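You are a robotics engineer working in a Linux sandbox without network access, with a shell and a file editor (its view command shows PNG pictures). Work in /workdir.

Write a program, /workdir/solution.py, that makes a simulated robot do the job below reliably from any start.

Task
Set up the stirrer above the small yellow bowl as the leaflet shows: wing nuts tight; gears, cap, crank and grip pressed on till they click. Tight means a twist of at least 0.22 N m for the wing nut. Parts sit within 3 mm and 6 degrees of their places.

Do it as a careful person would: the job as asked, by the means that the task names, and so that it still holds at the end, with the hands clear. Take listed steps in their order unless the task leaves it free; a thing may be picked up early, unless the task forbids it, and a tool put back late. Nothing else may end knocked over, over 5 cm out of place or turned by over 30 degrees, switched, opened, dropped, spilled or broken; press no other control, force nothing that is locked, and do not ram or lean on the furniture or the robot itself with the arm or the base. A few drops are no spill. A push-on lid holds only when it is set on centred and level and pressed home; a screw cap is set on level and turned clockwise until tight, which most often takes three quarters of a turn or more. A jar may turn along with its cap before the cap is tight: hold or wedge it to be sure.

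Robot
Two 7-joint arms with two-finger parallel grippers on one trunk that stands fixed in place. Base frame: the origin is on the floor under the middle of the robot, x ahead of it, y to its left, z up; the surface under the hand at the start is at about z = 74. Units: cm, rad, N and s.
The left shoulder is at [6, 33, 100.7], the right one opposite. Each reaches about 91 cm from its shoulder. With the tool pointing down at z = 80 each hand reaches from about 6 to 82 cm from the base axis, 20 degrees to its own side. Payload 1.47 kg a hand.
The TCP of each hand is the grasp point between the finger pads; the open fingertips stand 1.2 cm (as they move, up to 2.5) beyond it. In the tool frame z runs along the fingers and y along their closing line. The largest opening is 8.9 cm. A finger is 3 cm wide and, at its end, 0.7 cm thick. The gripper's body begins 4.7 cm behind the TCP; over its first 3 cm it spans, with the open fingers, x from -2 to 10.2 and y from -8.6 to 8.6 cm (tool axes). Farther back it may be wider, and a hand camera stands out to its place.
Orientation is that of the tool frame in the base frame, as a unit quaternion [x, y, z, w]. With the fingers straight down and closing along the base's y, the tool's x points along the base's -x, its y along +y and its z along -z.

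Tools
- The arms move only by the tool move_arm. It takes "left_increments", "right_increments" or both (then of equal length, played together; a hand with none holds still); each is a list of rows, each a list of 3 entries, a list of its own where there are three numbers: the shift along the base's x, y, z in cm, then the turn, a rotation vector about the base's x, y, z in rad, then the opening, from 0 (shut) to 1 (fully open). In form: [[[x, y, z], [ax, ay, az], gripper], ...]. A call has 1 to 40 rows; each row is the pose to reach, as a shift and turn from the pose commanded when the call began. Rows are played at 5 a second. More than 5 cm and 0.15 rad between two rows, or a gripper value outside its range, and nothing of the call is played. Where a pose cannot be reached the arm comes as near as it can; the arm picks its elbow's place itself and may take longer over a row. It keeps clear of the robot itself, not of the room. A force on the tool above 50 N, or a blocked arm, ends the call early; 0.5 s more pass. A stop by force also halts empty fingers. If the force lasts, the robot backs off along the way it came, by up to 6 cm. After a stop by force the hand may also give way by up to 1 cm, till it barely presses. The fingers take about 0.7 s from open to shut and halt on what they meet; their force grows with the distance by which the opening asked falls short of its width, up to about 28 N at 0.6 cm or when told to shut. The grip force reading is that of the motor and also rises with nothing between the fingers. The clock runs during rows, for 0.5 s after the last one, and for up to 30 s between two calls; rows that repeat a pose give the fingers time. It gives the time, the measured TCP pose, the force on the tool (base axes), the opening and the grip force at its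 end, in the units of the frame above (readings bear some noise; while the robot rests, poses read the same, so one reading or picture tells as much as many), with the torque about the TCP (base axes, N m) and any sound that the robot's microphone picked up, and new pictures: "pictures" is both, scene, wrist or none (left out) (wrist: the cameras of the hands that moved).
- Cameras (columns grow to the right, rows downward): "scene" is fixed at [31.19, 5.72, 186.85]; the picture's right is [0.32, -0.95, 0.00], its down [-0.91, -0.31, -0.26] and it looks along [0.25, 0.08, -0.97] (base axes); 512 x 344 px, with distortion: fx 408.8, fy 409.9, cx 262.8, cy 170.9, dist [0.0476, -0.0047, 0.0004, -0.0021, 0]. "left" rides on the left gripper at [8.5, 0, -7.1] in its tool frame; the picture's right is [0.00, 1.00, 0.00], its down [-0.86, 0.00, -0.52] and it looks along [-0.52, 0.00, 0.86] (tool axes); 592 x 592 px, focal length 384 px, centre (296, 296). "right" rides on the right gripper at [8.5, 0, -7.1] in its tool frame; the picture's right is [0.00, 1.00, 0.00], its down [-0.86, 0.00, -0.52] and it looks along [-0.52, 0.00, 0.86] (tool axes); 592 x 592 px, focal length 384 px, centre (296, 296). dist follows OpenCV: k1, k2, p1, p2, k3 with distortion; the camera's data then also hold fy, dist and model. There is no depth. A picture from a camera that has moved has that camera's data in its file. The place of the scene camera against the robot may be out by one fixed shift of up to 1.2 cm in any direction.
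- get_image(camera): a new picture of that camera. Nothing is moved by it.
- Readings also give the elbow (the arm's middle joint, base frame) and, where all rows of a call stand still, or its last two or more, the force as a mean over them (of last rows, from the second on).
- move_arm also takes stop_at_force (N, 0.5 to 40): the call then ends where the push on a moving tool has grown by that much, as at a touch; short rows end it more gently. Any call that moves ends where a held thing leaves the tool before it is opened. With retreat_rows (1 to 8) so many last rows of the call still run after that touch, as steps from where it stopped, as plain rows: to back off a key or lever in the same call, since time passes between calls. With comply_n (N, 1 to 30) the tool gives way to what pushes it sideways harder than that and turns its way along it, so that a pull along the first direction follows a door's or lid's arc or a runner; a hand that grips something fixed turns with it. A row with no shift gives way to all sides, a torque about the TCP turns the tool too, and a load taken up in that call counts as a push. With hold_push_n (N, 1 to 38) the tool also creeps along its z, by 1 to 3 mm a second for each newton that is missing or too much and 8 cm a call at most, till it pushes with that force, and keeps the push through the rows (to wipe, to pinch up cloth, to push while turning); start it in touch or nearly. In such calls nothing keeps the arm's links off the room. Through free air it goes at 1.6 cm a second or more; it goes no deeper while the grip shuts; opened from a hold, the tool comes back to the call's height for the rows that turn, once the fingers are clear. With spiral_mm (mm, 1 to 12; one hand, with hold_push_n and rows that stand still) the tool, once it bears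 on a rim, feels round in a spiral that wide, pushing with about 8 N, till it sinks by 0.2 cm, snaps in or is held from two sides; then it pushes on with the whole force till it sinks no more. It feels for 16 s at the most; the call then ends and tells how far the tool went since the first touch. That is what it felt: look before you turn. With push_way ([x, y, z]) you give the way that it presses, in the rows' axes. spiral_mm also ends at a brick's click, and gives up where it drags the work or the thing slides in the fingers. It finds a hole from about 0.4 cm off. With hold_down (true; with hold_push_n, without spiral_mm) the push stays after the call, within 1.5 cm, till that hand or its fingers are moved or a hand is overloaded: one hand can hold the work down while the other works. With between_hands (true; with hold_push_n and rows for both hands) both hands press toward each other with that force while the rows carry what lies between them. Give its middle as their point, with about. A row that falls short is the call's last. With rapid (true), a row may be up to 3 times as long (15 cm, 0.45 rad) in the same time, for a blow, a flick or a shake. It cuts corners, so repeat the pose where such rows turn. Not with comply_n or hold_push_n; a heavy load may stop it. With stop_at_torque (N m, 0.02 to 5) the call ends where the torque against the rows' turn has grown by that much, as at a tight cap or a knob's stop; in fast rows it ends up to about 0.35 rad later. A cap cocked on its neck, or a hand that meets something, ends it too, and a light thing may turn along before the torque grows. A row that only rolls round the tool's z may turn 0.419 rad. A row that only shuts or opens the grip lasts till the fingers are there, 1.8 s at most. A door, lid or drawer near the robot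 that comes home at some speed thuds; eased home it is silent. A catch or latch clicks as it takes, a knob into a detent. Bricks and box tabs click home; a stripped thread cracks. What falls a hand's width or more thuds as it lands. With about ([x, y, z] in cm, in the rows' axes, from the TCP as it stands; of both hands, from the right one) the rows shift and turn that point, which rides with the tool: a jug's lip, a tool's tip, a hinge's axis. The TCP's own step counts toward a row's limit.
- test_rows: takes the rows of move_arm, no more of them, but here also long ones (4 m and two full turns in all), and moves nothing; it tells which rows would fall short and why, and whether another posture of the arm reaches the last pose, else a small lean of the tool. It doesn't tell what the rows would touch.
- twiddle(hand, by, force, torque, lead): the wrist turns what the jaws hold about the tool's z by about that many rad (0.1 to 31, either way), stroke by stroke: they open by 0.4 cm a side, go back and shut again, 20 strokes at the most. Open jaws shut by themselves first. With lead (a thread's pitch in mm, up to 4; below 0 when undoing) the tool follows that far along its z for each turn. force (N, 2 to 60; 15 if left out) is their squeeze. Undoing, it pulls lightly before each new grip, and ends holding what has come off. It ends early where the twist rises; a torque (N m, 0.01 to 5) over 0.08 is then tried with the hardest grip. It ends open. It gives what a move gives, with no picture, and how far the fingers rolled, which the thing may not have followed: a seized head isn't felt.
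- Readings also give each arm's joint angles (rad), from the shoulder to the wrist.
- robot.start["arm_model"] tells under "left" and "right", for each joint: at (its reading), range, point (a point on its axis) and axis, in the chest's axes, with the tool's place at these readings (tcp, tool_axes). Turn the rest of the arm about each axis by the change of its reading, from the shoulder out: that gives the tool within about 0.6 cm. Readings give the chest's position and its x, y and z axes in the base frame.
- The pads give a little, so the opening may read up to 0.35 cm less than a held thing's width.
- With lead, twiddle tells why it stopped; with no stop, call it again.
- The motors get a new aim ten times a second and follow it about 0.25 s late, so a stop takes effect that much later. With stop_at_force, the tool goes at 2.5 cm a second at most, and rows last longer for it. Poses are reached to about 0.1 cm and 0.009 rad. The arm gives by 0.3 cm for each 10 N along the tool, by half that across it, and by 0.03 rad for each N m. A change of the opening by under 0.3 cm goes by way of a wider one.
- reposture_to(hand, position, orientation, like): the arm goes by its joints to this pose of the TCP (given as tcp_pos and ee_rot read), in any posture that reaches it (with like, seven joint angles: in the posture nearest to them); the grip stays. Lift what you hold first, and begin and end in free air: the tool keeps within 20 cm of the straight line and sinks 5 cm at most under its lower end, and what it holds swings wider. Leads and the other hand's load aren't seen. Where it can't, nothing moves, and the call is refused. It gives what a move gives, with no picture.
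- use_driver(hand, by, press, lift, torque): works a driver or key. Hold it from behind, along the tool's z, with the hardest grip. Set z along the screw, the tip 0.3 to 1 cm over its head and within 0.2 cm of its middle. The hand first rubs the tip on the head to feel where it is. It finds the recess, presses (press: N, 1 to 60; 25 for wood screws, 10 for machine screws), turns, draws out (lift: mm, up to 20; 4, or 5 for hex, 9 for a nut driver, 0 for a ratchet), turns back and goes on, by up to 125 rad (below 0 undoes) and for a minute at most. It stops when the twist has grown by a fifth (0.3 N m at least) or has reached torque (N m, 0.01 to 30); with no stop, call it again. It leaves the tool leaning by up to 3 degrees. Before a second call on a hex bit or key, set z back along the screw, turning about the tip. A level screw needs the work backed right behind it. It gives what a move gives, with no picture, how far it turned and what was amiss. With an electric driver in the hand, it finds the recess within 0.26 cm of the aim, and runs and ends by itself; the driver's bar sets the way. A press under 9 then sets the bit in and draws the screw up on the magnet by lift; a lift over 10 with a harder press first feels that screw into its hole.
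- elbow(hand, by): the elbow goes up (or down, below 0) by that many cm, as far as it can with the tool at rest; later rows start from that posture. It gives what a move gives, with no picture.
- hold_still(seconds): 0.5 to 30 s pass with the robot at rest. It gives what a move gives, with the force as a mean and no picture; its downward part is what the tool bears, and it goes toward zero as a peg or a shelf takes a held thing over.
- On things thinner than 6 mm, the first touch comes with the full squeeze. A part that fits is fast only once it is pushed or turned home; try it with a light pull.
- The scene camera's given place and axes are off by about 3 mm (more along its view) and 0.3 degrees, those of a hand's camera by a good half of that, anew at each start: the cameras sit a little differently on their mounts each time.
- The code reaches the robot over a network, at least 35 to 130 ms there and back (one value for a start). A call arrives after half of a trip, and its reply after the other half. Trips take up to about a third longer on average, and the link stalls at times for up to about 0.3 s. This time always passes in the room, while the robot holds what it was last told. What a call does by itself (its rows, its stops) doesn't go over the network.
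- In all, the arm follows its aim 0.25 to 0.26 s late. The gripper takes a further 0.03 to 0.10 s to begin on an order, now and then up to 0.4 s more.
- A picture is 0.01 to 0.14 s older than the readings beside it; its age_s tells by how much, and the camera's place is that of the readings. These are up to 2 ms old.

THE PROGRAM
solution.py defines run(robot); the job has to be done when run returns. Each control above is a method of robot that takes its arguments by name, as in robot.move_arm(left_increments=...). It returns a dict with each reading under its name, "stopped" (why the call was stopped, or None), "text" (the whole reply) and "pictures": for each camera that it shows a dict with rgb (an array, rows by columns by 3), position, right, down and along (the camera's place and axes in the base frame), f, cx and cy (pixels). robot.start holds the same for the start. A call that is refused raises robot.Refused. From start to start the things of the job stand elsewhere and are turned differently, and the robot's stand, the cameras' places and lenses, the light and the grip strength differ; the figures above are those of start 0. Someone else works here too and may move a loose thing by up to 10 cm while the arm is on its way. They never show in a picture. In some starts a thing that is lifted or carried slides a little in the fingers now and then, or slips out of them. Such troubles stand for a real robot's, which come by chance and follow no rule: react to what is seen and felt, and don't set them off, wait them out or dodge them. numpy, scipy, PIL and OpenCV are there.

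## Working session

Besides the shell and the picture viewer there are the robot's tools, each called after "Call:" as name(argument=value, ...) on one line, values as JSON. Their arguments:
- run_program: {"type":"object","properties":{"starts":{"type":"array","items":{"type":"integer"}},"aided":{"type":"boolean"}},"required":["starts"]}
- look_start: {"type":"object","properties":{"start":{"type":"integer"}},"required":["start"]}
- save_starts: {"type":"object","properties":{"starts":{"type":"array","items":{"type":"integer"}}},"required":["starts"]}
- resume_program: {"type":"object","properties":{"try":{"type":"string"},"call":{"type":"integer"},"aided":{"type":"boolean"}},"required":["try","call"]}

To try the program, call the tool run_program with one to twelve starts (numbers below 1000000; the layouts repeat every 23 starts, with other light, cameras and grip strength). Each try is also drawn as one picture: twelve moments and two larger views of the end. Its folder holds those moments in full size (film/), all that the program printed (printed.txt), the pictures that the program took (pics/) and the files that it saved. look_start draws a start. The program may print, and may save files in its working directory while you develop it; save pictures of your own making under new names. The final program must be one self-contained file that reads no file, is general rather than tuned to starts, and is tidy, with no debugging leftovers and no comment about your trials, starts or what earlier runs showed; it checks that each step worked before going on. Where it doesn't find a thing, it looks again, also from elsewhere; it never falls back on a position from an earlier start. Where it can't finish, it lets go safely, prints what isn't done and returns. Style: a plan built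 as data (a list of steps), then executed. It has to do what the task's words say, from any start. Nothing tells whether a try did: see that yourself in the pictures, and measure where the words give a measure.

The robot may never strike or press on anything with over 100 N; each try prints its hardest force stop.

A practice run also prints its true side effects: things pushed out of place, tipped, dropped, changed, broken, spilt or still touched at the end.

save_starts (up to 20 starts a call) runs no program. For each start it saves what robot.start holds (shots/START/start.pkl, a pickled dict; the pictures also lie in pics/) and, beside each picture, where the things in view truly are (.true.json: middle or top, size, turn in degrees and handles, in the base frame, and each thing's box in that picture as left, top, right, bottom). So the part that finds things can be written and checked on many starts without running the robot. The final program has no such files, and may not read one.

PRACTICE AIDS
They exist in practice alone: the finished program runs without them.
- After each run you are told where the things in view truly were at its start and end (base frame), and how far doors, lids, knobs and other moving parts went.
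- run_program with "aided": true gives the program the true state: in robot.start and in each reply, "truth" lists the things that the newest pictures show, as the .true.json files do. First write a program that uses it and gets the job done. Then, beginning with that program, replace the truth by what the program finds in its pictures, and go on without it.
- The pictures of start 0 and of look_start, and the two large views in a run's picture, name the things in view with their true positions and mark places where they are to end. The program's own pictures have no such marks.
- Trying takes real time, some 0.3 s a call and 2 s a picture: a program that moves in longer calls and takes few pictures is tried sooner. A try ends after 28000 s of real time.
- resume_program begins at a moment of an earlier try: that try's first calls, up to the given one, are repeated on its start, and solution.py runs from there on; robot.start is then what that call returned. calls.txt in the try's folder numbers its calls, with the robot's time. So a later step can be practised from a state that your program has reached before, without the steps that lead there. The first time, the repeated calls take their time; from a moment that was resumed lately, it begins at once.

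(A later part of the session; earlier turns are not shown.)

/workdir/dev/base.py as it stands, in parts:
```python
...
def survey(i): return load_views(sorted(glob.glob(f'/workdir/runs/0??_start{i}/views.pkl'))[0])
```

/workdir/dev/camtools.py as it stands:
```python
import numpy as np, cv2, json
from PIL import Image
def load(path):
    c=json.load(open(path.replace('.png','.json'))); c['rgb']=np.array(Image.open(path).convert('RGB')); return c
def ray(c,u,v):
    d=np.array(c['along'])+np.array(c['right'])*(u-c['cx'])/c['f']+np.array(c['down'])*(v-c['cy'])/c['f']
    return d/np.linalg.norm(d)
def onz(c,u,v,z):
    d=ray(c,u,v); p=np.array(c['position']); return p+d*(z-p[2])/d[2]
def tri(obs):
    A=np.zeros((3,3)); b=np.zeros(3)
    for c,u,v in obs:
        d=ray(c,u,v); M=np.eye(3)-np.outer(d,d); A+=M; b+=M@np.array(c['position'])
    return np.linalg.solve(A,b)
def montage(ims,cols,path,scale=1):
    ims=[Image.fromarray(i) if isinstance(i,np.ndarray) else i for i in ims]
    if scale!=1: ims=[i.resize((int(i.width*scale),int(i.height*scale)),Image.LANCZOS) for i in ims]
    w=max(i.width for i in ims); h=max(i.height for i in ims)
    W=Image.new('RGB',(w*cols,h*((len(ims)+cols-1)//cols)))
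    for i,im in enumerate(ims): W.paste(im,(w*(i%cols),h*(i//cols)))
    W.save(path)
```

```bash
cd /workdir; cat src/00_head.py src/10_geometry.py src/20_shapes.py
```

```text
"""Sets up the bowl stirrer as its leaflet shows."""

import functools
import itertools
import math
from dataclasses import dataclass, field

import cv2
import numpy as np
from scipy.spatial import ConvexHull, cKDTree
from scipy.spatial.transform import Rotation

# ---------------------------------------------------------------- geometry

X, Y, Z = np.eye(3)
TABLE = 74.0


def unit(vector):
    return np.asarray(vector, float) / np.linalg.norm(vector)


def frame(position=(0, 0, 0), rotation=np.eye(3)):
    pose = np.eye(4)
    pose[:3, :3], pose[:3, 3] = rotation, position
    return pose


def shift(x=0.0, y=0.0, z=0.0):
    return frame((x, y, z))


def turn(vector):
    return frame(rotation=Rotation.from_rotvec(vector).as_matrix())


def inverse(pose):
    return frame(-pose[:3, :3].T @ pose[:3, 3], pose[:3, :3].T)


def apply(pose, points):
    return np.asarray(points) @ pose[:3, :3].T + pose[:3, 3]


def rotation_vector(pose):
    return Rotation.from_matrix(pose[:3, :3]).as_rotvec()


def difference(new, old):
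    """Shift and turn, in the base's axes, that lead from one pose to another."""
    return np.r_[new[:3, 3] - old[:3, 3], rotation_vector(new[:3, :3] @ old[:3, :3].T)]


def moved(pose, step):
    """The pose after a shift and a turn about its own origin, in the base's axes."""
    return frame(pose[:3, 3] + step[:3], turn(step[3:])[:3, :3] @ pose[:3, :3])


def yaw_of(pose):
    return math.atan2(pose[1, 0], pose[0, 0])


def wrap(angle, period=2 * np.pi):
    return (angle + period / 2) % period - period / 2


def circle(radius, z, x=0.0, y=0.0):
    angles = np.linspace(0, 2 * np.pi, 24 if radius < 2 else 60, endpoint=False)
    radius *= 1 + angles[1] ** 2 / 12
    return np.c_[x + radius * np.cos(angles), y + radius * np.sin(angles), np.full_like(angles, z)]


def rounded(x0, x1, half, corner, z):
    """Outline of a rectangle with round corners."""
    angles = np.linspace(0, np.pi / 2, 4)
    centres = [(x1 - corner, half - corner), (x0 + corner, half - corner),
               (x0 + corner, corner - half), (x1 - corner, corner - half)]
    return np.array([(x + corner * np.cos(a + k * np.pi / 2), y + corner * np.sin(a + k * np.pi / 2), z)
                     for k, (x, y) in enumerate(centres) for a in angles])


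def corners(xs, ys, zs):
    return np.array(list(itertools.product(xs, ys, zs)), float)


class Solid:
    """The convex hull of some points."""

    def __init__(self, *groups):
        points = np.vstack(groups)
        hull = ConvexHull(points)
        self.points = points[hull.vertices]
        self.faces = points[hull.simplices]
        self.planes = np.unique(hull.equations.round(5), axis=0)
        self.centre = (points.min(0) + points.max(0)) / 2
        self.radius = np.linalg.norm(points - self.centre, axis=1).max()

    def distance(self, points):
        return (points @ self.planes[:, :3].T + self.planes[:, 3]).max(-1)

    def hides(self, eye, points, margin):
        """Which of the points cannot be seen from the eye."""
        rays = points - eye
        nearest = np.clip(rays @ (self.centre - eye) / (rays ** 2).sum(1), 0, 1)[:, None] * rays + eye
        hidden = np.linalg.norm(nearest - self.centre, axis=1) < self.radius + margin
        if hidden.any():
            outside = self.planes[:, :3] @ eye + self.planes[:, 3] - margin
            rate = rays[hidden] @ self.planes[:, :3].T + 1e-9
            when = -outside / rate
            enter = np.where(rate < 0, when, 0).max(1)
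            hidden[hidden] = enter < np.minimum(np.where(rate > 0, when, 1).min(1), 1)
        return hidden

    def surface(self, spacing):
        """Points spread over the surface."""
        points = []
        for a, b, c in self.faces:
            n = int(max(np.linalg.norm([b - a, c - a, c - b], axis=1)) / spacing) + 1
            i, j = np.nonzero(np.add.outer(np.arange(n + 1), np.arange(n + 1)) <= n)
            points.append(a + np.outer(i / n, b - a) + np.outer(j / n, c - a))
        points = np.vstack(points)
        return points[np.unique((points / spacing).round(), axis=0, return_index=True)[1]]


def lathe(*profile, x=0.0):
    """A solid of revolution from pairs of radius and height."""
    return Solid(*[circle(radius, z, x) for radius, z in profile])


def slab(x0, x1, half, corner, z0, z1):
    return Solid(rounded(x0, x1, half, corner, z0), rounded(x0, x1, half, corner, z1))


def box(xs, ys, zs):
    return Solid(corners(xs, ys, zs))


# ---------------------------------------------------------------- the things

@dataclass(eq=False)
class Shape:
    """A kind of thing, in its own frame; z is up once it is in its place."""

    name: str
    solids: list                                # convex pieces; the first `painted` bear the colour
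    rims: list = field(default_factory=list)    # edges of holes in faces that look along z
    colour: str = ""
    painted: int = 9
    rests: tuple = ((0, 0),)                    # pitch and roll of the ways in which it may lie
    period: float = 0.0                         # the least turn about z that shows; 0 if it is round
    count: int = 1
    wires: list = field(default_factory=list)   # pieces that take up room but are seen through

    def cloud(self):
        return np.vstack([solid.surface(0.5 if solid.radius < 6 else 0.9) for solid in self.solids + self.wires])

    def points(self):
        return np.vstack([solid.points for solid in self.solids + self.wires])

    def heart(self):
        """The middle of the coloured pieces."""
        points = np.vstack([solid.points for solid in self.solids[:self.painted]])
        return (points.min(0) + points.max(0)) / 2


@dataclass(eq=False)
class Thing:
    shape: Shape
    pose: np.ndarray
    fitted: bool = False

    @property
    def heart(self):
        return apply(self.pose, self.shape.heart)


QUARTER = np.pi / 2
PLATE_TOP, ROD_TOP, ROD_SPREAD, BEATER_SPREAD, CRANK_THROW = 1.2, 15.4, 12.8, 2.8, 5.0


def tube(name, length):
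    return Shape(name, [lathe((1.08, 0), (1.08, length))], [circle(0.46, length)], "black",
                 rests=((0, 0), (QUARTER, 0)), count=2)


def beater(colour, top):
    solids = [lathe((1.98, 0), (1.98, 1.5)), lathe((1.3, -1.5), (1.59, -1.2), (1.59, 0)),
              lathe((0.39, 1.5), (0.39, top - 0.1), (0.3, top)), lathe((0.25, -5.6), (0.25, -1.5))]
    cage = lathe((0.3, -11.1), (1.3, -10.1), (1.3, -7), (0.25, -5.6))
    return Shape(colour + " beater", solids, [], colour, 2, ((1.48, 0), (0, 0)), wires=[cage])


def wing(side):
    points = [(0.7, 0.25), (1.5, 0.3), (2.1, 1.35), (2.05, 2.15), (1.35, 2.2), (0.7, 1.25)]
    return Solid([(side * x, y, z) for x, z in points for y in (-0.16, 0.16)])


BASE = Shape("base", [slab(-14.96, 14.96, 7.46, 0.75, 0, PLATE_TOP)]
             + [lathe((0.39, PLATE_TOP), (0.39, ROD_TOP - 0.12), (0.28, ROD_TOP), x=x) for x in (-ROD_SPREAD, ROD_SPREAD)],
             [circle(6.85, 1.7), circle(5.98, 1.7)], period=np.pi)
RACK = Shape("rack", [box((-8.2, 8.2), (-2.8, 2.8), zs) for zs in ((11.3, 12.5), (0, 0.5))]
             + [box(xs, (-2.8, 2.8), (0.5, 11.3)) for xs in ((-8.2, -7.2), (7.2, 8.2))],
             [circle(1.73, 12.5, x) for x in (-3.7, 3.7)], period=np.pi)
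STRIP = Shape("peg strip", [box((-11, 11), (-2.4, 2.4), (0, 0.8))], period=np.pi,
              wires=[box((-9, 9), (-0.5, 0.5), (0.8, 3.0))])
LEAFLET = Shape("leaflet", [box((0, 19), (-21, 21), (0, 0.4)),
                            Solid(corners((0, 0.5), (-21, 21), (0.5,)), corners((15, 15.5), (-21, 21), (26.6,)))],
                period=2 * np.pi)
BOWL = Shape("bowl", [lathe((10.03, 7.6), (10.03, 8.2))], wires=[lathe((5.3, 0), (7.6, 3.6), (9.3, 7.6))])
BRIDGE = Shape("bridge", [slab(-14.47, 14.47, 2.58, 0.57, 0, 1.2)],
               [circle(radius, 1.2, side * x) for radius, x in ((1.67, BEATER_SPREAD), (0.48, ROD_SPREAD))
                for side in (1, -1)], period=np.pi)
PILLAR, SPACER = tube("pillar", 8.14), tube("spacer", 2.2)
CLAMP = Shape("rim clamp", [slab(-1.35, 4.01, 1.29, 0.47, 0, 1)], [circle(0.47, 1)], "blue",
              rests=((0, 0), (0, QUARTER)), period=2 * np.pi, count=2)
NUT = Shape("wing nut", [lathe((0.89, 0), (0.89, 1.2)), wing(1), wing(-1)], [circle(0.42, 1.2)], "grey",
            period=np.pi, count=2)
WHITE, RED = beater("white", 4.5), beater("red", 5.4)
GEAR = Shape("gear", [lathe((2.63, 0), (2.63, 0.82)), lathe((1.09, 0.82), (1.09, 2))], [circle(0.42, 2)], "orange",
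             count=2)
CAP = Shape("cap", [lathe((0.78, 0), (0.78, 1.2), (0.58, 1.38))], [], "black", rests=((0, 0), (QUARTER, 0)))
GRIP = Shape("grip", [lathe((1.08, 0), (1.08, 1.6)), lathe((1.08, 1.6), (1.23, 1.95), (1.23, 2.63), (0.98, 2.93))],
             [], "black", rests=((0, 0), (1.5, 0)))
CRANK = Shape("crank", [lathe((1.09, 0), (1.09, 1.87)),
                        Solid(*[rounded(x, x + 0.9, half, 0.4, z) for x, half in ((-1.07, 1.03), (4.8, 0.73))
                                for z in (1.87, 2.8)]),
                        lathe((0.39, 2.8), (0.39, 4.15), (0.3, 4.25), x=CRANK_THROW)], [], "red", 2,
              ((0.36, 0.15), (0.36, -0.15), (0, QUARTER), (0, -QUARTER)), 2 * np.pi)
LOOSE = (GEAR, CLAMP, CRANK, RED, WHITE, PILLAR, GRIP, SPACER, CAP, NUT)

MOUNT = frame((8.5, 0, -7.12), np.array([[0, -0.856, -0.517], [1, 0, 0], [0, -0.517, 0.856]]))
FULL_WIDTH = 8.88


def tip_reach(width):
    """How far the fingertips stand beyond the TCP at an opening."""
    return float(np.interp(width, [0, 2.7, 4.0, 5.3, 7.1, 8.9], [2.48, 2.52, 2.42, 2.26, 1.88, 1.22]))


@functools.lru_cache(maxsize=None)
def finger_solids(width):
    tip, half = tip_reach(width), width / 2
    knuckle = corners((-1.3, 1.3), np.array([-2, 0]) + 5.75 + 0.33 * width, np.array([-1.3, 0.9]) + tip - 7.7)
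    pivot = corners((-1.5, 1.5), (half + 0.3, half + 1.75), (tip - 4.9, tip - 3.5))
    parts = [corners((-1.5, 1.5), (half, half + 0.7), (tip - 1.4, tip)),
             corners((-1.5, 1.5), (half, half + 1.35), (tip - 4.2, tip - 1.3)),
             np.vstack([pivot, knuckle]),
             np.vstack([pivot, corners((-1.5, 1.5), (1.0, 2.6), (-6, -4.7))])]
    return [Solid(points * (1, side, 1)) for points in parts for side in (1, -1)]


HAND_BODY = [Solid(corners((-2.1, 2.1), (-4.6, 4.6), (-4.7,)), corners((-3.1, 3.1), (-5.4, 5.4), (-7,)),
                   corners((-4, 4), (-5.4, 5.4), (-16,))),
             box((-6, -3), (-1.8, 1.8), (-12.8, -8.4)),
             Solid(corners((7.3, 10.6), (-1.6, 1.6), (-9.6, -6.2)), corners((3,), (-1, 1), (-13.2, -11))),
             lathe((4.7, -15), (4.7, -31))]
```

```bash
cd /workdir; cat src/30_sight.py src/40_arm.py
```

```text
# ---------------------------------------------------------------- sight

class View:
    """One picture of a hand's camera."""

    def __init__(self, picture, arm):
        self.arm, self.width = arm, round(arm.width, 1)
        self.rgb = np.asarray(picture["rgb"], np.float32)
        self.focal, self.middle = picture["f"], np.array([picture["cx"], picture["cy"]]) - 0.5
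        axes = Rotation.from_matrix(np.array([picture[k] for k in ("right", "down", "along")]).T)
        self.given = frame(np.array(picture["position"]) - arm.camera_offset, axes.as_matrix())
        self.tool = self.given @ inverse(MOUNT)

    @property
    def pose(self):
        return self.given @ self.arm.camera_error

    def project(self, points):
        local = apply(inverse(self.pose), points)
        return local[..., :2] / np.maximum(local[..., 2:], 0.5) * self.focal + self.middle

    def on_level(self, pixels, height):
        """Where the rays through some pixels meet a level plane."""
        flat = (np.asarray(pixels, float) - self.middle) / self.focal
        rays = np.concatenate([flat, np.ones_like(flat[..., :1])], -1) @ self.pose[:3, :3].T
        return self.pose[:3, 3] + rays * (height - self.pose[2, 3]) / np.minimum(rays[..., 2:], -1e-3)

    def sample(self, image, pixels):
        pixels = np.asarray(pixels, np.float32)
        return cv2.remap(image, pixels[..., 0], pixels[..., 1], cv2.INTER_LINEAR, borderMode=cv2.BORDER_REPLICATE)

    def hulls(self, pose, solids):
        return [cv2.convexHull((16 * self.project(apply(pose, solid.points))).astype(np.int32)) for solid in solids]

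    def cover(self, pose, solids, grow=0):
        """The pixels that some solids cover."""
        mask = np.zeros(self.rgb.shape[:2], np.uint8)
        for hull in self.hulls(pose, solids):
            cv2.fillConvexPoly(mask, hull, 1, shift=4)
        return cv2.dilate(mask, np.ones((2 * grow + 1,) * 2, np.uint8))

    def unblocked(self):
        """The pixels that the hand leaves free."""
        mask = 1 - self.cover(self.tool, finger_solids(self.width), 5)
        mask[-22:] = 0
        return mask

    def colours(self):
        """Masks of the colours, judged against the table's wood."""
        logs = np.log(cv2.GaussianBlur(self.rgb, (0, 0), 0.7) + 4)
        red, blue, light = logs[..., 0] - logs[..., 1], logs[..., 2] - logs[..., 1], logs[..., 1]
        wood = (red > 0.12) & (red < 0.4) & (blue < -0.2) & (blue > -0.55) & (light > 3.8)
        if wood.mean() < 0.03:
            wood = np.ones_like(wood)
        red, blue, light = (channel - np.median(channel[wood]) for channel in (red, blue, light))
        masks = {"black": (red < 0.02) & (red > -0.3) & ((light < -0.3) & (blue > 0.15) | (light < -0.75)),
                 "grey": (red < -0.07) & (red > -0.3) & (blue > 0.11) & (light > -0.6),
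                 "white": (red < -0.05) & (red > -0.3) & (blue > 0.07) & (light > -0.25),
                 "blue": (red < -0.3) & (blue > 0.45),
                 "orange": (red > 0.2) & (blue < -0.07) & (light > -1.2) & (blue < 0.3 - 0.6 * red),
                 "red": (red > 0.36) & (blue > -0.15),
                 "wood": (np.abs(red) < 0.1) & (np.abs(blue) < 0.11) & (light > -0.6)}
        return {name: mask.astype(np.uint8) & self.unblocked for name, mask in masks.items()}

    def shows(self, points, others=(), margin=0.12):
        """Which points lie in the picture and behind neither the fingers nor other things."""
        pixels = self.project(points)
        seen = ((pixels > 6) & (pixels < np.array(self.rgb.shape[1::-1]) - 7)).all(-1)
        blockers = [(self.tool, finger_solids(self.width))] + [(t.pose, t.shape.solids) for t in others]
        for pose, solids in blockers:
            back = inverse(pose)
            eye, local = apply(back, self.pose[:3, 3]), apply(back, points)
            for solid in solids:
                seen &= ~solid.hides(eye, local, margin)
        return seen


def outline(thing, view, others=()):
    """Points along the visible edges of a thing, and the outward directions there in the picture."""
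    eye = apply(inverse(thing.pose), view.pose[:3, 3])
    loops = [(solid.points, solid) for solid in thing.shape.solids]
    loops += [(rim, None) for rim in thing.shape.rims if eye[2] > rim[0, 2] + 0.25 * np.linalg.norm(eye - rim[0])]
    points, normals = [], []
    for loop, own in loops:
        pixels = view.project(apply(thing.pose, loop))
        order = cv2.convexHull(pixels.astype(np.float32), returnPoints=False).ravel()
        order = np.r_[order, order[0]]
        sides = np.diff(pixels[order], axis=0)
        ends = np.r_[0, np.cumsum(np.linalg.norm(sides, axis=1) + 1e-9)]
        along = np.arange(0.5, ends[-1], max(2.5, ends[-1] / 150))
        side = np.searchsorted(ends, along) - 1
        share = ((along - ends[side]) / np.diff(ends)[side])[:, None]
        local = loop[order[side]] * (1 - share) + loop[order[side + 1]] * share
        free = np.ones(len(local), bool)
        for solid in thing.shape.solids:
            if solid is not own:
                free &= ~solid.hides(eye, local, 0.02 if own else -0.03)
        points.append(local[free])
        normals.append((sides[side, ::-1] * (1, -1) / np.diff(ends)[side, None])[free])
    points, normals = apply(thing.pose, np.vstack(points)), np.vstack(normals)
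    seen = view.shows(points, [other for other in others if other is not thing])
    return points[seen], normals[seen]


def edge_offsets(view, pixels, normals, reach):
    """How far along each normal the clearest edge lies, and how clear it is (0 to 1)."""
    steps = np.arange(-reach - 1, reach + 1.01, 0.5)
    line = pixels[:, None] + normals[:, None] * steps[:, None]
    across = normals[:, None, ::-1] * (0.8, -0.8)
    profile = sum(view.sample(view.rgb, line + k * across) for k in (-1, 0, 1)) / 3
    level = (profile[:, 2:] + profile[:, :-2]).mean(-1) / 2
    strength = np.linalg.norm(profile[:, 2:] - profile[:, :-2], axis=-1) / np.sqrt(level.mean(1, keepdims=True) + 20)
    peaks = (strength[:, 1:-1] >= strength[:, 2:]) & (strength[:, 1:-1] >= strength[:, :-2])
    liking = peaks * strength[:, 1:-1] / (1 + (steps[2:-2] / reach) ** 2)
    rows, best = np.arange(len(pixels)), liking.argmax(1) + 1
    low, top, high = (strength[rows, best + k] for k in (-1, 0, 1))
    offsets = steps[best + 1] + 0.25 * np.clip((high - low) / (2 * top - low - high + 1e-6), -1, 1)
    return offsets, np.clip(top - 0.4, 0, 1.5) / 1.5 * peaks[rows, best - 1]


def edge_equations(thing, view, others, reach):
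    """Weighted misses of a thing's edges, with their slopes by the thing's and the camera's pose."""
    points, normals = outline(thing, view, others)
    if len(points) < 6:
        return np.zeros((0, 6)), np.zeros((0, 6)), np.zeros(0), np.zeros(0)
    offsets, clarity = edge_offsets(view, view.project(points), normals, reach)
    local = apply(inverse(view.pose), points)
    slope = np.c_[normals, -(normals * local[:, :2]).sum(1) / local[:, 2]] * view.focal / local[:, 2:]
    world = slope @ view.pose[:3, :3].T
    by_thing = np.c_[world, np.cross(points - thing.pose[:3, 3], world)]
    by_camera = -np.c_[slope, np.cross(local, slope)]
    return by_thing, by_camera, offsets, clarity / (1 + (offsets / (0.4 * reach)) ** 2) ** 2


def stiffness(spreads, axes=np.eye(3)):
    """The weight of a prior on a pose, from its spreads (cm and rad) along and about some axes."""
    both = np.kron(np.eye(2), axes)
    return both @ np.diag(1 / np.square(spreads)) @ both.T


FLAT = stiffness((3, 3, 0.01, 0.002, 0.002, 0.5))
PROPPED = stiffness((3, 3, 0.5, 0.15, 0.15, 0.5))
CAMERA = stiffness((0.15, 0.15, 0.15, 0.003, 0.003, 0.003))


def lying_prior(thing):
    return PROPPED if thing.shape in (RED, WHITE, CRANK) else FLAT


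def fit(things, views, others=(), reaches=(5, 4, 3, 2, 2), priors=None, arms=()):
    """Moves things, and the cameras of the given arms on their mounts, till the edges in the views agree."""
    priors = [lying_prior(thing) for thing in things] if priors is None else priors
    origins = [thing.pose for thing in things]
    size = 6 * (len(things) + len(arms))
    for reach in reaches:
        matrix, vector = np.zeros((size, size)), np.zeros(size)
        drifts = [difference(thing.pose, origin) for thing, origin in zip(things, origins)]
        drifts += [difference(arm.camera_error, np.eye(4)) for arm in arms]
        for k, (prior, drift) in enumerate(zip(priors + [CAMERA] * len(arms), drifts)):
            matrix[6 * k:6 * k + 6, 6 * k:6 * k + 6], vector[6 * k:6 * k + 6] = prior, -prior @ drift
        for view, (k, thing) in itertools.product(views, enumerate(things)):
            slopes, by_camera, offsets, weights = edge_equations(thing, view, others, reach)
            columns = 6 * k + np.arange(6)
            if view.arm in arms:
                slopes = np.c_[slopes, by_camera]
                columns = np.r_[columns, 6 * (len(things) + arms.index(view.arm)) + np.arange(6)]
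            matrix[np.ix_(columns, columns)] += slopes.T @ (slopes * weights[:, None])
            vector[columns] += slopes.T @ (weights * offsets)
        steps = np.linalg.solve(matrix, vector).reshape(-1, 6)
        for thing, step in zip(things, steps):
            thing.pose = moved(thing.pose, step)
        for arm, step in zip(arms, steps[len(things):]):
            arm.camera_error = moved(arm.camera_error, step)


def edge_match(thing, views, others=()):
    """The share of a thing's outline that the views bear out."""
    weights = np.concatenate([[]] + [edge_equations(thing, view, others, 3)[3] for view in views])
    return weights.sum() / (len(weights) + 10)


def colour_match(thing, view):
    """How well a thing's silhouette and its colour's patch cover each other."""
    hulls = view.hulls(thing.pose, thing.shape.solids[:thing.shape.painted])
    pixels = np.vstack(hulls)[:, 0] // 16
    low, high = np.maximum(pixels.min(0) - 8, 0), np.minimum(pixels.max(0) + 9, view.unblocked.shape[::-1])
    if (high <= low).any():
        return 0.0
    window = np.s_[low[1]:high[1], low[0]:high[0]]
    inside = np.zeros((high - low)[::-1], np.uint8)
    for hull in hulls:
        cv2.fillConvexPoly(inside, (hull - 16 * low).astype(np.int32), 1, shift=4)
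    inside &= view.unblocked[window]
    patch = view.colours[thing.shape.colour][window] & cv2.dilate(inside, np.ones((11, 11), np.uint8))
    return np.count_nonzero(inside & patch) / (np.count_nonzero(inside | patch) + 5)


def showing(thing, views, others=()):
    """The views in which the middle of a thing is not hidden."""
    others = [other for other in others if other is not thing]
    return [view for view in views if view.shows(thing.heart[None], others)[0]]


def match(thing, views, others=()):
    """How sure it is that a thing is where it is thought to be, from 0 to 1."""
    edges = edge_match(thing, views, others)
    if not thing.shape.colour:
        return edges
    patches = sorted(colour_match(thing, view) for view in views)
    return math.sqrt(edges * np.mean(patches[len(patches) // 3:])) if patches else 0.0


def resting(shape, rest, yaw, xy=(0, 0), level=TABLE):
    """The pose of a thing that lies in one of its ways, with its middle over a point."""
    pose = turn(Z * yaw) @ turn(Y * rest[0]) @ turn(X * rest[1])
    pose[:2, 3] = xy - apply(pose, shape.heart)[:2]
    pose[2, 3] = level - apply(pose, shape.points)[:, 2].min()
    return pose


def find_large(shape, views, middle, span, others=(), yaws=None):
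    """Finds a large thing within a span about a point by the level edges on its first solid."""
    scale, top = 3, shape.solids[0].points[:, 2].max()
    half = int(np.abs(shape.solids[0].points[:, :2]).max() * 1.45 * scale)
    xs, ys = (c + np.arange(-s * scale - half, s * scale + half + 1) / scale for c, s in zip(middle, span))
    grid = np.stack([*np.meshgrid(xs, ys), np.full((len(ys), len(xs)), TABLE + top)], -1)
    edges, count = 0, 0.5
    for view in views:
        pixels = view.project(grid)
        free = np.pad(view.unblocked[2:-2, 2:-2], 2)
        for other in others:
            free &= 1 - view.cover(other.pose, other.shape.solids + other.shape.wires, 3)
        seen = view.sample(free, pixels)[..., None]
        flat = np.log(view.sample(cv2.GaussianBlur(view.rgb, (0, 0), 1), pixels) + 20)
        gx, gy = (cv2.Sobel(flat, -1, *order) / 8 for order in ((1, 0), (0, 1)))
        tensor = np.dstack([(gx * gx - gy * gy).sum(-1), 2 * (gx * gy).sum(-1)])
        edges = edges + seen * tensor / (np.linalg.norm(tensor, axis=-1, keepdims=True) + 0.008)
        count = count + seen
    edges = cv2.GaussianBlur((edges / count).astype(np.float32), (0, 0), 0.8)
    points, normals = [], []
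    for loop in [shape.solids[0].points] + shape.rims:
        loop = cv2.convexHull(loop[:, :2].astype(np.float32))[:, 0]
        for a, b in zip(loop, np.roll(loop, -1, 0)):
            line = np.linspace(a, b, int(np.linalg.norm(b - a) * scale) + 1, endpoint=False)
            points += list(line)
            normals += [math.atan2(*(b - a)[::-1]) + QUARTER] * len(line)
    found = []
    for yaw in np.arange(0, shape.period + 0.01, 0.04) if yaws is None else yaws:
        column, row = (np.array(points) @ turn(Z * yaw)[:2, :2].T * scale + half).round().astype(int).T
        template = np.zeros((2 * half + 1, 2 * half + 1, 2), np.float32)
        template[row, column] = np.c_[np.cos(2 * (np.array(normals) + yaw)), np.sin(2 * (np.array(normals) + yaw))]
        _, best, _, (column, row) = cv2.minMaxLoc(cv2.matchTemplate(edges, template, cv2.TM_CCORR))
        found.append((best, xs[column + half], ys[row + half], yaw))
    _, x, y, yaw = max(found)
    thing = Thing(shape, shift(x, y, TABLE) @ turn(Z * yaw))
    fit([thing], views, others, (8, 6, 4, 3, 2))
    return thing


def guesses(shapes, view, others, allowed):
    """Things that would explain the patches of their colour in a view, each with its merit."""
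    mask = view.colours[shapes[0].colour].copy()
    if shapes[0].colour in ("grey", "white"):
        for other in others:
            if other.shape in (BASE, BRIDGE, LEAFLET):
                mask &= 1 - view.cover(other.pose, other.shape.solids, 2)
    mask = cv2.morphologyEx(mask, cv2.MORPH_CLOSE, np.ones((3, 3), np.uint8))
    if shapes[0] is not NUT:
        mask = cv2.morphologyEx(mask, cv2.MORPH_OPEN, np.ones((5, 5), np.uint8))
    _, _, stats, centres = cv2.connectedComponentsWithStats(mask)
    for area, centre in zip(stats[1:, cv2.CC_STAT_AREA], centres[1:]):
        spot = view.on_level(centre, TABLE + 1)
        size = area * (np.linalg.norm(spot - view.pose[:3, 3]) / view.focal) ** 2
        if not 0.6 < size < 45 or not allowed(spot):
            continue
        for shape in shapes:
            for rest in shape.rests:
                period = shape.period if rest == (0, 0) else 2 * np.pi
                height = apply(resting(shape, rest, 0), shape.heart)[2]
                xy = view.on_level(centre, height)[:2]
                things = [Thing(shape, resting(shape, rest, yaw, xy)) for yaw in np.arange(0, period + 0.01, 0.26)]
                merits = [colour_match(thing, view) for thing in things]
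                yield max(merits), things[int(np.argmax(merits))]


def find_small(wanted, views, others, allowed):
    """Finds as many things of each shape as the wanted list names, as far as the views show them."""
    candidates = []
    for colour in {shape.colour for shape in wanted}:
        shapes = [shape for shape in LOOSE if shape.colour == colour]
        tried = []
        for merit, thing in sorted((guess for view in views for guess in guesses(shapes, view, others, allowed)),
                                   key=lambda guess: -guess[0]):
            start, axis = thing.heart, thing.pose[:3, 2]
            if merit < (0.2 if thing.shape is NUT else 0.45) or sum(
                    shape is thing.shape and np.linalg.norm(start - heart) < 0.8 and axis @ was > 0.95
                    for shape, heart, was in tried) >= 2:
                continue
            tried.append((thing.shape, start, axis))
            seen = showing(thing, views, others)
            fit([thing], seen, others, (7, 5, 3, 2))
            candidates.append((match(thing, seen, others) * len(seen) / (len(seen) + 0.2), thing))
    found, taken, missing = [], [t for t in others if t.shape in LOOSE], list(wanted)
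    for merit, thing in sorted(candidates, key=lambda candidate: -candidate[0]):
        if merit > 0.3 and not any(overlap(thing, other) for other in taken):
            thing.merit = merit
            taken.append(thing)
            if thing.shape in missing:
                missing.remove(thing.shape)
                found.append(thing)
    return found


def overlap(one, other):
    """Whether the middle of either thing lies within the other."""
    return any(solid.distance(apply(inverse(a.pose), b.heart)) < 0.4
               for a, b in ((one, other), (other, one)) for solid in a.shape.solids + a.shape.wires)


# ---------------------------------------------------------------- the arms

DOWN = frame(rotation=np.diag([-1.0, 1.0, -1.0]))


def pointing(yaw, pitch=0.0):
    """The tool down, pitched away from its camera, and turned; at yaw 0 the camera is on the -x side."""
    return turn(Z * yaw) @ turn(-Y * pitch) @ DOWN


class Trouble(Exception):
    """A step did not go as planned; it may be tried again."""


class Chain:
    """An arm's kinematics, for many postures at once."""

    def __init__(self, start, name):
        model = start["arm_model"][name]
        axes, origin = np.array(start["chest axes"]).T, np.array(start["chest position"])
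        self.zero, self.limits = np.array(model["at"]), np.array(model["range"])
        self.points = np.array(model["point"]) @ axes.T + origin
        self.axes = np.array([unit(axes @ axis) for axis in model["axis"]])
        self.tool = frame(axes @ model["tcp"] + origin, axes @ np.array(model["tool_axes"]).T)
        self.cross = [np.cross(np.eye(3), axis) for axis in self.axes]

    def forward(self, joints):
        """Tool poses, and the place and axis of each joint."""
        rotation, offset = np.tile(np.eye(3), (len(joints), 1, 1)), np.zeros((len(joints), 3))
        points, axes = [], []
        for point, axis, cross, angle in zip(self.points, self.axes, self.cross, (joints - self.zero).T):
            points.append(rotation @ point + offset)
            axes.append(rotation @ axis)
            angle = angle[:, None, None]
            rotation = rotation @ (np.eye(3) + np.sin(angle) * cross + (1 - np.cos(angle)) * (cross @ cross))
            offset = points[-1] - rotation @ point
        poses = np.tile(np.eye(4), (len(joints), 1, 1))
        poses[:, :3, :3], poses[:, :3, 3] = rotation, offset
        return poses @ self.tool, np.stack(points, 1), np.stack(axes, 1)

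    def solve(self, poses, near=None):
        """Joint angles for tool poses (elbow up, or near given angles), and which poses are in reach."""
        poses = np.reshape(poses, (-1, 4, 4))
        rest = np.tile([0, 0.1, 0, 1.9, 0, 1.3, 0], (len(poses), 1))
        wrist = poses[:, :3, 3] - 24.7 * poses[:, :3, 2] - self.points[0]
        rest[:, 0] = np.arctan2(wrist[:, 1], wrist[:, 0]) * self.axes[0, 2]
        if near is None:
            joints = rest.copy()
            now, _, axes = self.forward(joints)
            left = np.swapaxes(now[:, :3, :3], 1, 2) @ poses[:, :3, :3]
            joints[:, 6] = (np.arctan2(left[:, 1, 0] - left[:, 0, 1], left[:, 0, 0] + left[:, 1, 1])
                            * np.sign((axes[:, 6] * now[:, :3, 2]).sum(1)))
        else:
            joints = np.array(np.broadcast_to(near, rest.shape))
        for count in range(32 if near is None else 16):
            now, points, axes = self.forward(joints)
            spin = Rotation.from_matrix(poses[:, :3, :3] @ np.swapaxes(now[:, :3, :3], 1, 2)).as_rotvec()
            miss = np.c_[(poses - now)[:, :3, 3] / 30, spin]
            columns = np.concatenate([np.cross(axes, now[:, None, :3, 3] - points) / 30, axes], 2)
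            jacobian = np.swapaxes(columns, 1, 2)
            step = (rest - joints) * (0.1, 0, 0.4, 0, 0.15, 0, 0) * (near is None and count < 22)
            wanted = miss[..., None] - jacobian @ step[..., None]
            step += (columns @ np.linalg.solve(jacobian @ columns + 1e-3 * np.eye(6), wanted))[..., 0]
            joints += step / np.maximum(1, np.abs(step).max(1, keepdims=True) / 0.35)
            joints[:, :6] = np.clip(joints[:, :6], self.limits[:6, 0] + 0.1, self.limits[:6, 1] - 0.1)
            joints[:, 3] = np.maximum(joints[:, 3], 0.6)
        if near is None:
            joints[:, 6] = wrap(joints[:, 6])
        return joints, (np.linalg.norm(miss, axis=1) < 2e-3) & (np.abs(joints[:, 6]) < self.limits[6, 1] - 0.12)


class Arm:
    """One arm with its hand and camera: its readings and its plain moves."""

    def __init__(self, robot, name):
        self.robot, self.name = robot, name
        self.chain = Chain(robot.start, name)
        self.camera_error, self.camera_offset = np.eye(4), np.zeros(3)
        self.held, self.grasp = None, None
        self.note(robot.start)
        self.opening = self.width / FULL_WIDTH
        self.camera_offset = View(robot.start["pictures"][name], self).tool[:3, 3] - self.pose[:3, 3]

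    def note(self, reply):
        reading = {key[len(self.name) + 1:]: value for key, value in reply.items() if key.startswith(self.name)}
        self.pose = frame(reading["tcp_pos"], Rotation.from_quat(reading["ee_rot"]).as_matrix())
        self.joints, self.width = np.array(reading["joint angles"]), reading["gripper_width"]
        self.force = np.array(reading.get("mean force", reading["ft_force"]))
        self.torque = np.array(reading["wrist_torque"])
        self.stopped, self.report = reply["stopped"], reply["text"]
        if self.held:
            self.held.pose = self.pose @ inverse(self.grasp)

    def play(self, steps, opening=None, **options):
        """Plays rows, each a shift and a turn from the present pose."""
        self.opening = float(np.clip(self.opening if opening is None else opening, 0, 1))
        rows = [[[float(v) for v in step[:3]], [float(v) for v in step[3:]], self.opening] for step in steps]
        self.note(self.robot.move_arm(**{self.name + "_increments": rows}, **options))

    def glide(self, goal, pace=3.0, opening=None, rest=1, **options):
        """Goes straight to a pose, by at most pace cm a row, easing in and out."""
        step = difference(goal, self.pose)
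        count = int(min(36, max(np.linalg.norm(step[:3]) / pace, np.linalg.norm(step[3:]) / 0.1))) + 1
        shares = np.arange(1, count + 1) / count
        shares -= 0.4 * np.sin(2 * np.pi * shares) / (2 * np.pi)
        self.play(np.outer(np.r_[shares, np.ones(rest)], step), opening, **options)

    def set_width(self, width):
        self.play([np.zeros(6)] * 2, width / FULL_WIDTH)

    def swing(self, goal, joints):
        """Goes to a pose by the joints."""
        orientation = Rotation.from_matrix(goal[:3, :3]).as_quat()
        self.note(self.robot.reposture_to(hand=self.name, position=goal[:3, 3].tolist(),
                                          orientation=orientation.tolist(), like=joints.tolist()))

    def picture(self):
        return View(self.robot.get_image(camera=self.name)["pictures"][self.name], self)
```

```bash
cd /workdir; cat dev/base.py dev/t_det.py dev/x_survey.py dev/truth.py; ls start0/pics; ls pics | head -50
```

```text
import sys,pickle,glob,types
sys.path.insert(0,'/workdir/dev')
for f in sorted(glob.glob('/workdir/src/*.py')): exec(compile(open(f).read(),f,'exec'))
from camtools import montage
np.set_printoptions(precision=3,suppress=True,linewidth=160)
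def fake_arm(name='left'): return types.SimpleNamespace(name=name,width=8.88,camera_error=np.eye(4),camera_offset=np.zeros(3))
def draw(view,things,scale=3,crop=None,others=()):
    im=cv2.resize(view.rgb.astype(np.uint8),None,fx=scale,fy=scale,interpolation=cv2.INTER_CUBIC)
    allp=[]
    for t in things:
        p,n=outline(t,view,others); uv=(view.project(p)+.5)*scale-.5; allp.append(uv)
        for u,v in uv: cv2.circle(im,(int(round(u)),int(round(v))),0 if scale<3 else 1,(0,255,0),-1)
    if crop:
        a=np.vstack(allp); c=((a.min(0)+a.max(0))/2).astype(int) if len(a) else np.array([296*scale]*2)
        im=cv2.copyMakeBorder(im,crop,crop,crop,crop,0)[c[1]+crop//2:c[1]+crop+crop//2,c[0]+crop//2:c[0]+crop+crop//2]
    return im[::-1,::-1]
def numfit(make,p0,sig,views,arm,cal=True,reaches=(6,6,4,4,3,3,2,2,2,1.5,1.5)):
    """make(p)->things; numeric fit of params and camera."""
    p=np.array(p0,float); sig=np.array(sig,float); n=len(p)
    for reach in reaches:
        T=make(p); Ts=[make(p+1e-2*np.eye(n)[i]) for i in range(n)]
        H=np.diag(np.r_[1/sig**2,[1/.17**2]*3,[1/.003**2]*3]) ; g=np.zeros(n+6)
        ce=difference(arm.camera_error,np.eye(4)); g[:n]=-(p-p0)/sig**2; g[n:]=-np.diag(H)[n:]*ce
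        if not cal: H[n:,n:]+=np.eye(6)*1e14
        tot=[]
        for v in views:
            for k,t in enumerate(T):
                P,N=outline(t,v,T)
                if len(P)<6: continue
                _,Jc,off,w=edge_equations(t,v,T,reach)
                V=apply(t.pose,np.vstack([s.src for s in t.shape.solids]+t.shape.rims)); uv=v.project(V)
                own=np.concatenate([[i]*len(s) for i,s in enumerate([s.src for s in t.shape.solids]+t.shape.rims)])
                d,idx=cKDTree(V).query(P,k=2); wt=d[:,::-1]/(d.sum(1,keepdims=True)+1e-9)
                J=np.zeros((len(P),n))
                for i in range(n):
                    t2=Ts[i][k]; dv=(v.project(apply(t2.pose,np.vstack([s.src for s in t2.shape.solids]+t2.shape.rims)))-uv)/1e-2
                    J[:,i]=((dv[idx]*wt[...,None]).sum(1)*N).sum(1)
                J=np.c_[J,Jc]; H+=J.T@(J*w[:,None]); g+=J.T@(w*off); tot.append(np.c_[off,w])
        d=np.linalg.solve(H,g); p+=d[:n]; arm.camera_error=moved(arm.camera_error,d[n:])
    tot=np.vstack(tot); print('rms',np.sqrt((tot[:,0]**2*tot[:,1]).sum()/tot[:,1].sum()),'w',tot[:,1].mean(),'cam',difference(arm.camera_error,np.eye(4))*[1,1,1,57.3,57.3,57.3])
    return p,np.sqrt(np.diag(np.linalg.inv(H)))[:n]
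_oi=Solid.__init__
def _ni(self,*g):
    _oi(self,*g); self.src=np.vstack(g)
Solid.__init__=_ni
def load_views(path):
    arms={}
    out=[]
    for p in pickle.load(open(path,'rb')):
        a=arms.setdefault(p['hand'],fake_arm(p['hand'])); a.camera_offset=p['offset']; a.width=p.get('width',8.88)
        v=View(p,a); v.tag=p['tag']; out.append(v)
    return out,arms
def ortho(view,z,x0,x1,y0,y1,s=8,grid=None):
    Xg,Yg=np.meshgrid(np.arange(x1,x0,-1/s),np.arange(y1,y0,-1/s),indexing='ij')
    im=view.sample(view.rgb,view.project(np.stack([Xg,Yg,np.full_like(Xg,z)],-1))).clip(0,255).astype(np.uint8)
    if grid:
        for x in range(int(np.ceil(x0/grid))*grid,int(x1)+1,grid):
            r=int((x1-x)*s); cv2.line(im,(0,r),(8,r),(0,255,0)); cv2.putText(im,str(x),(10,r+4),0,.4,(0,255,0))
        for y in range(int(np.ceil(y0/grid))*grid,int(y1)+1,grid):
            c=int((y1-y)*s); cv2.line(im,(c,0),(c,8),(0,255,0)); cv2.putText(im,str(y),(c-8,20),0,.4,(0,255,0))
    return im
def survey(i): return load_views(sorted(glob.glob(f'/workdir/runs/0??_start{i}/views.pkl'))[0])
exec(open('/workdir/dev/base.py').read())
from truth import things as truth
import time
NM={'stirrer base':BASE,'small folding bowl':BOWL,'stirrer bridge':BRIDGE,'long pillar':PILLAR,'short spacer':SPACER,'rim clamp':CLAMP,'wing nut':NUT,'beater gear':GEAR,'spindle cap':CAP,'red beater':RED,'white beater':WHITE,'stirrer crank':CRANK,'crank grip':GRIP}
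def centre(t): P=t.shape.points; return apply(t.pose,(P.min(0)+P.max(0))/2)
def detect(V,A):
    base=find_large(BASE,V[:1],(55,20),(25,25)); b=base.pose[:2,3]
    fit([base],V); T=[base]
    T.append(find_large(LEAFLET,V,b+(18,0),(14,14),T,np.arange(-.2,.21,.02)))
    T.append(find_large(BOWL,V,b+(-8,30),(25,30),T))
    T.append(find_large(BRIDGE,V,b,(35,25),T))
    T.append(find_large(RACK,V,b+(5,30),(16,16),T))
    T.append(find_large(STRIP,V,b+(0,-32),(16,16),T))
    lf=inverse(T[1].pose)
    def allowed(p):
        q=apply(lf,p); return abs(p[0]-b[0])<36 and -68<p[1]-b[1]<60 and not(q[0]>0 and abs(q[1])<21)
    T+=find_small([s for s in LOOSE for _ in range(s.count)],V,T,allowed)
    fit(T,V,T,(4,3,2,2),arms=list(A.values()))
    return T
if __name__=='__main__':
  for i in map(int,sys.argv[1:]):
    V,A=survey(i); V=[v for v in V if v.tag=='s']; t0=time.time()
    T=detect(V,A); b=T[0].pose[:2,3]
    s=f'{i} {time.time()-t0:.0f}s n={len(T)} '+' '.join(f'{t.shape.name[:4]}({t.pose[0,3]-b[0]:.0f},{t.pose[1,3]-b[1]:.0f},{np.degrees(yaw_of(t.pose)):.0f})' for t in T if t.shape in(LEAFLET,RACK,STRIP))
    s+=' m '+' '.join(f'{t.shape.name[:2]}{100*match(t,showing(t,V,T) if t.shape.colour else V,T):.0f}'+('L' if t.pose[2,2]<.8 and t.shape not in(RED,WHITE) else '') for t in T)
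    E=[]
    for g in truth(i):
        c=[centre(t)-g['centre'] for t in T if t.shape is NM[g['name']]]
        e=min(c,key=np.linalg.norm) if c else np.ones(3)*99
        if np.linalg.norm(e)>.25: s+=f' !{g["name"]}{e.round(2)}'
        else: E.append(e)
    print(s,'err',np.mean(E,0).round(2),np.std(E,0).round(2),flush=True)
    pickle.dump([(t.shape.name,t.pose) for t in T],open(f'/workdir/pics/det{i}.pkl','wb'))
import pickle,time
def run(robot):
    t0=time.time()
    arms={n:Arm(robot,n) for n in('left','right')}
    log=[]
    def look(arm,target,dist,yaw0,pitch0,tag,floor=104):
        C=[(abs(wrap(y-yaw0))+3*abs(p-pitch0)+0.05*(d-dist),frame(target)@pointing(y,p)@frame(-MOUNT[:3,3]-MOUNT[:3,2]*d)) for y in np.arange(12)*np.pi/6 for p in(-.5,-.3,-.1,.1) for d in(dist,dist+4,dist+8)]
        C=[c for c in sorted(C,key=lambda c:c[0]) if c[1][2,3]>=floor]
        q,ok=arm.chain.solve([c[1] for c in C])
        for i in np.flatnonzero(ok)[:5]:
            try: arm.swing(C[i][1],q[i]); break
            except robot.Refused as e: print('refused',tag,C[i][1][:3,3].round(),q[i].round(2),str(e)[:100])
        p=robot.get_image(camera=arm.name)['pictures'][arm.name]
        log.append(dict(p,tag=tag,hand=arm.name,offset=arm.camera_offset))
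    T={t['name']:np.array(t['centre']) for t in robot.start['truth']}
    b=T['stirrer base']*[1,1,0]+[0,0,74]
    L,R=arms['left'],arms['right']
    for a in(L,R): a.glide(frame(a.pose[:3,3]*[1,1,0]+[0,0,110],a.pose[:3,:3]))
    R.swing(frame((36,-42,110))@pointing(-.9),R.chain.solve(frame((36,-42,110))@pointing(-.9))[0][0])
    look(L,[55,20,74],48,.5,-.3,'s')
    for d,y,p in[((-12,2,0),np.pi/2,-.3),((12,10,0),np.pi,-.5),((14,38,0),np.pi,-.5),((-10,36,0),-np.pi/2,-.3)]: look(L,b+d,40,y,p,'s')
    for n in('red beater','white beater'): look(L,T[n],24,np.pi,-.5,n,94); L.glide(frame(L.pose[:3,3]*[1,1,0]+[0,0,104],L.pose[:3,:3]))
    L.swing(frame((36,55,110))@pointing(-np.pi/2),L.chain.solve(frame((36,55,110))@pointing(-np.pi/2))[0][0])
    for d,y,p in[((-14,-44,0),-np.pi/2,-.3),((12,-44,0),np.pi,-.5),((12,-18,0),np.pi,-.5),((-14,-18,0),np.pi/2,-.3)]: look(R,b+d,40,y,p,'s')
    pickle.dump(log,open('views.pkl','wb'))
    print(round(t0)%10000,round(time.time()-t0))
import json,sys,pickle
def things(i):
    out=[]
    for c in ['scene','right','left']:
        d=json.load(open(f'/workdir/shots/{i}/pics/000_{c}.true.json'))
        for t in d['things']:
            if not any(o['name']==t['name'] and o['centre']==t['centre'] for o in out): out.append(t)
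    return out
000_left.json
000_left.png
000_right.json
000_right.png
000_scene.json
000_scene.png
a.png
b.png
det0.pkl
det1.pkl
det2.pkl
det3.pkl
det4.pkl
det5.pkl
det6.pkl
det7.pkl
scenes.png
```

View /workdir/start0/pics/000_scene.png

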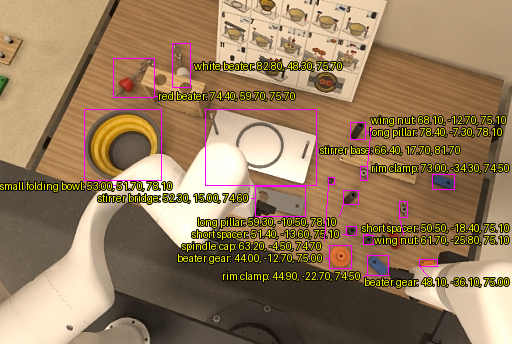

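```bash
cd /workdir; cat > dev/v1.py <<'E'
exec(open('/workdir/dev/base.py').read())
V,A=survey(int(sys.argv[1]))
montage([v.rgb.astype(np.uint8) for v in V[:9]],3,'/workdir/pics/a.png',0.75)
E
python dev/v1.py 0; ls runs/00[3-7]*/pics | head -60; python - <<'E'
import pickle
s=pickle.load(open('/workdir/shots/0/start.pkl','rb'))
print(s.keys()); print(s['text'][:1500])
print(s['arm_model']['left'])
E
```

```text
runs/003_start0/pics:
000_left.json
000_left.png
000_right.json
000_right.png
000_scene.json
000_scene.png
001_left.json
001_left.png
002_left.json
002_left.png
003_left.json
003_left.png
005_left.json
005_left.png

runs/004_start8/pics:
000_left.json
000_left.png
000_right.json
000_right.png
000_scene.json
000_scene.png

runs/005_start8/pics:
000_left.json
000_left.png
000_right.json
000_right.png
000_scene.json
000_scene.png
001_left.json
001_left.png
002_left.json
002_left.png
003_left.json
003_left.png
005_left.json
005_left.png
006_left.json
006_left.png
007_left.json
007_left.png
008_left.json
008_left.png
010_left.json
010_left.png
011_left.json
011_left.png
012_left.json
012_left.png
013_left.json
013_left.png
015_left.json
015_left.png

runs/006_start8/pics:
000_left.json
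000_left.png
000_right.json
dict_keys(['stopped', 'text', 'clock', 'left_tcp_pos', 'left_ee_rot', 'left_ft_force', 'left_wrist_torque', 'left_gripper_width', 'left_finger_force', 'left_joint angles', 'left_elbow', 'right_tcp_pos', 'right_ee_rot', 'right_ft_force', 'right_wrist_torque', 'right_gripper_width', 'right_finger_force', 'right_joint angles', 'right_elbow', 'chest position', 'chest axes', 'pictures', 'arm_model'])
clock: 0.0
left_tcp_pos: [43.67, 15.31, 105.47]
left_ee_rot: [0.0, 1.0, 0.0, 0.0]
left_ft_force: [0.5, -0.1, -0.9]
left_wrist_torque: [0.02, 0.01, 0.01]
left_gripper_width: 8.88
left_finger_force: 0.1
left_joint angles: [0.703, -0.22, -0.236, 2.016, -0.052, 1.34, -2.656]
left_elbow: [5.69, 35.01, 130.53]
right_tcp_pos: [39.85, -23.51, 107.43]
right_ee_rot: [-0.001, 1.0, 0.0, 0.0]
right_ft_force: [0.5, -0.2, -0.3]
right_wrist_torque: [-0.02, -0.03, -0.01]
right_gripper_width: 8.89
right_finger_force: 0.0
right_joint angles: [1.339, -0.672, -0.754, 2.126, -0.442, 1.545, -2.424]
right_elbow: [6.08, -48.56, 125.97]
chest position: [0.01, 0.0, 100.7]
chest axes: [[1.0, 0.0004, 0.0], [-0.0004, 1.0, 0.0], [0.0, 0.0, 1.0]]
{'at': [0.70284, -0.22026, -0.2351, 2.01533, -0.05236, 1.34094, -2.65604], 'range': [[-3.05433, 3.05433], [-2.02458, 2.05949], [-3.05433, 3.05433], [-0.05236, 3.15905], [-3.05433, 3.05433], [-1.65806, 3.10669], [-3.05433, 3.05433]], 'point': [[6.0, 33.0, 0.0], [6.0, 33.0, 0.0], [1.12, 37.14, 28.59], [5.71, 34.85, 29.71], [36.96, 18.84, 29.44], [36.96, 18.84, 29.44], [43.68, 15.29, 19.74]], 'axis': [[0.0, 0.0, -1.0], [0.6464, 0.763, 0.0], [0.1667, -0.1412, -0.9758], [0.4551, 0.889, -0.0509], [-0.8614, 0.454, 0.2279], [0.4663, 0.8846, 0.0], [0.0, -0.0001, 1.0]], 'slides': [False, False, False, False, False, False, False], 'tcp': [43.68, 15.29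, 4.76], 'tool_axes': [[-1.0, -0.0004, 0.0], [-0.0004, 1.0, 0.0001], [0.0, 0.0001, -1.0]]}
```

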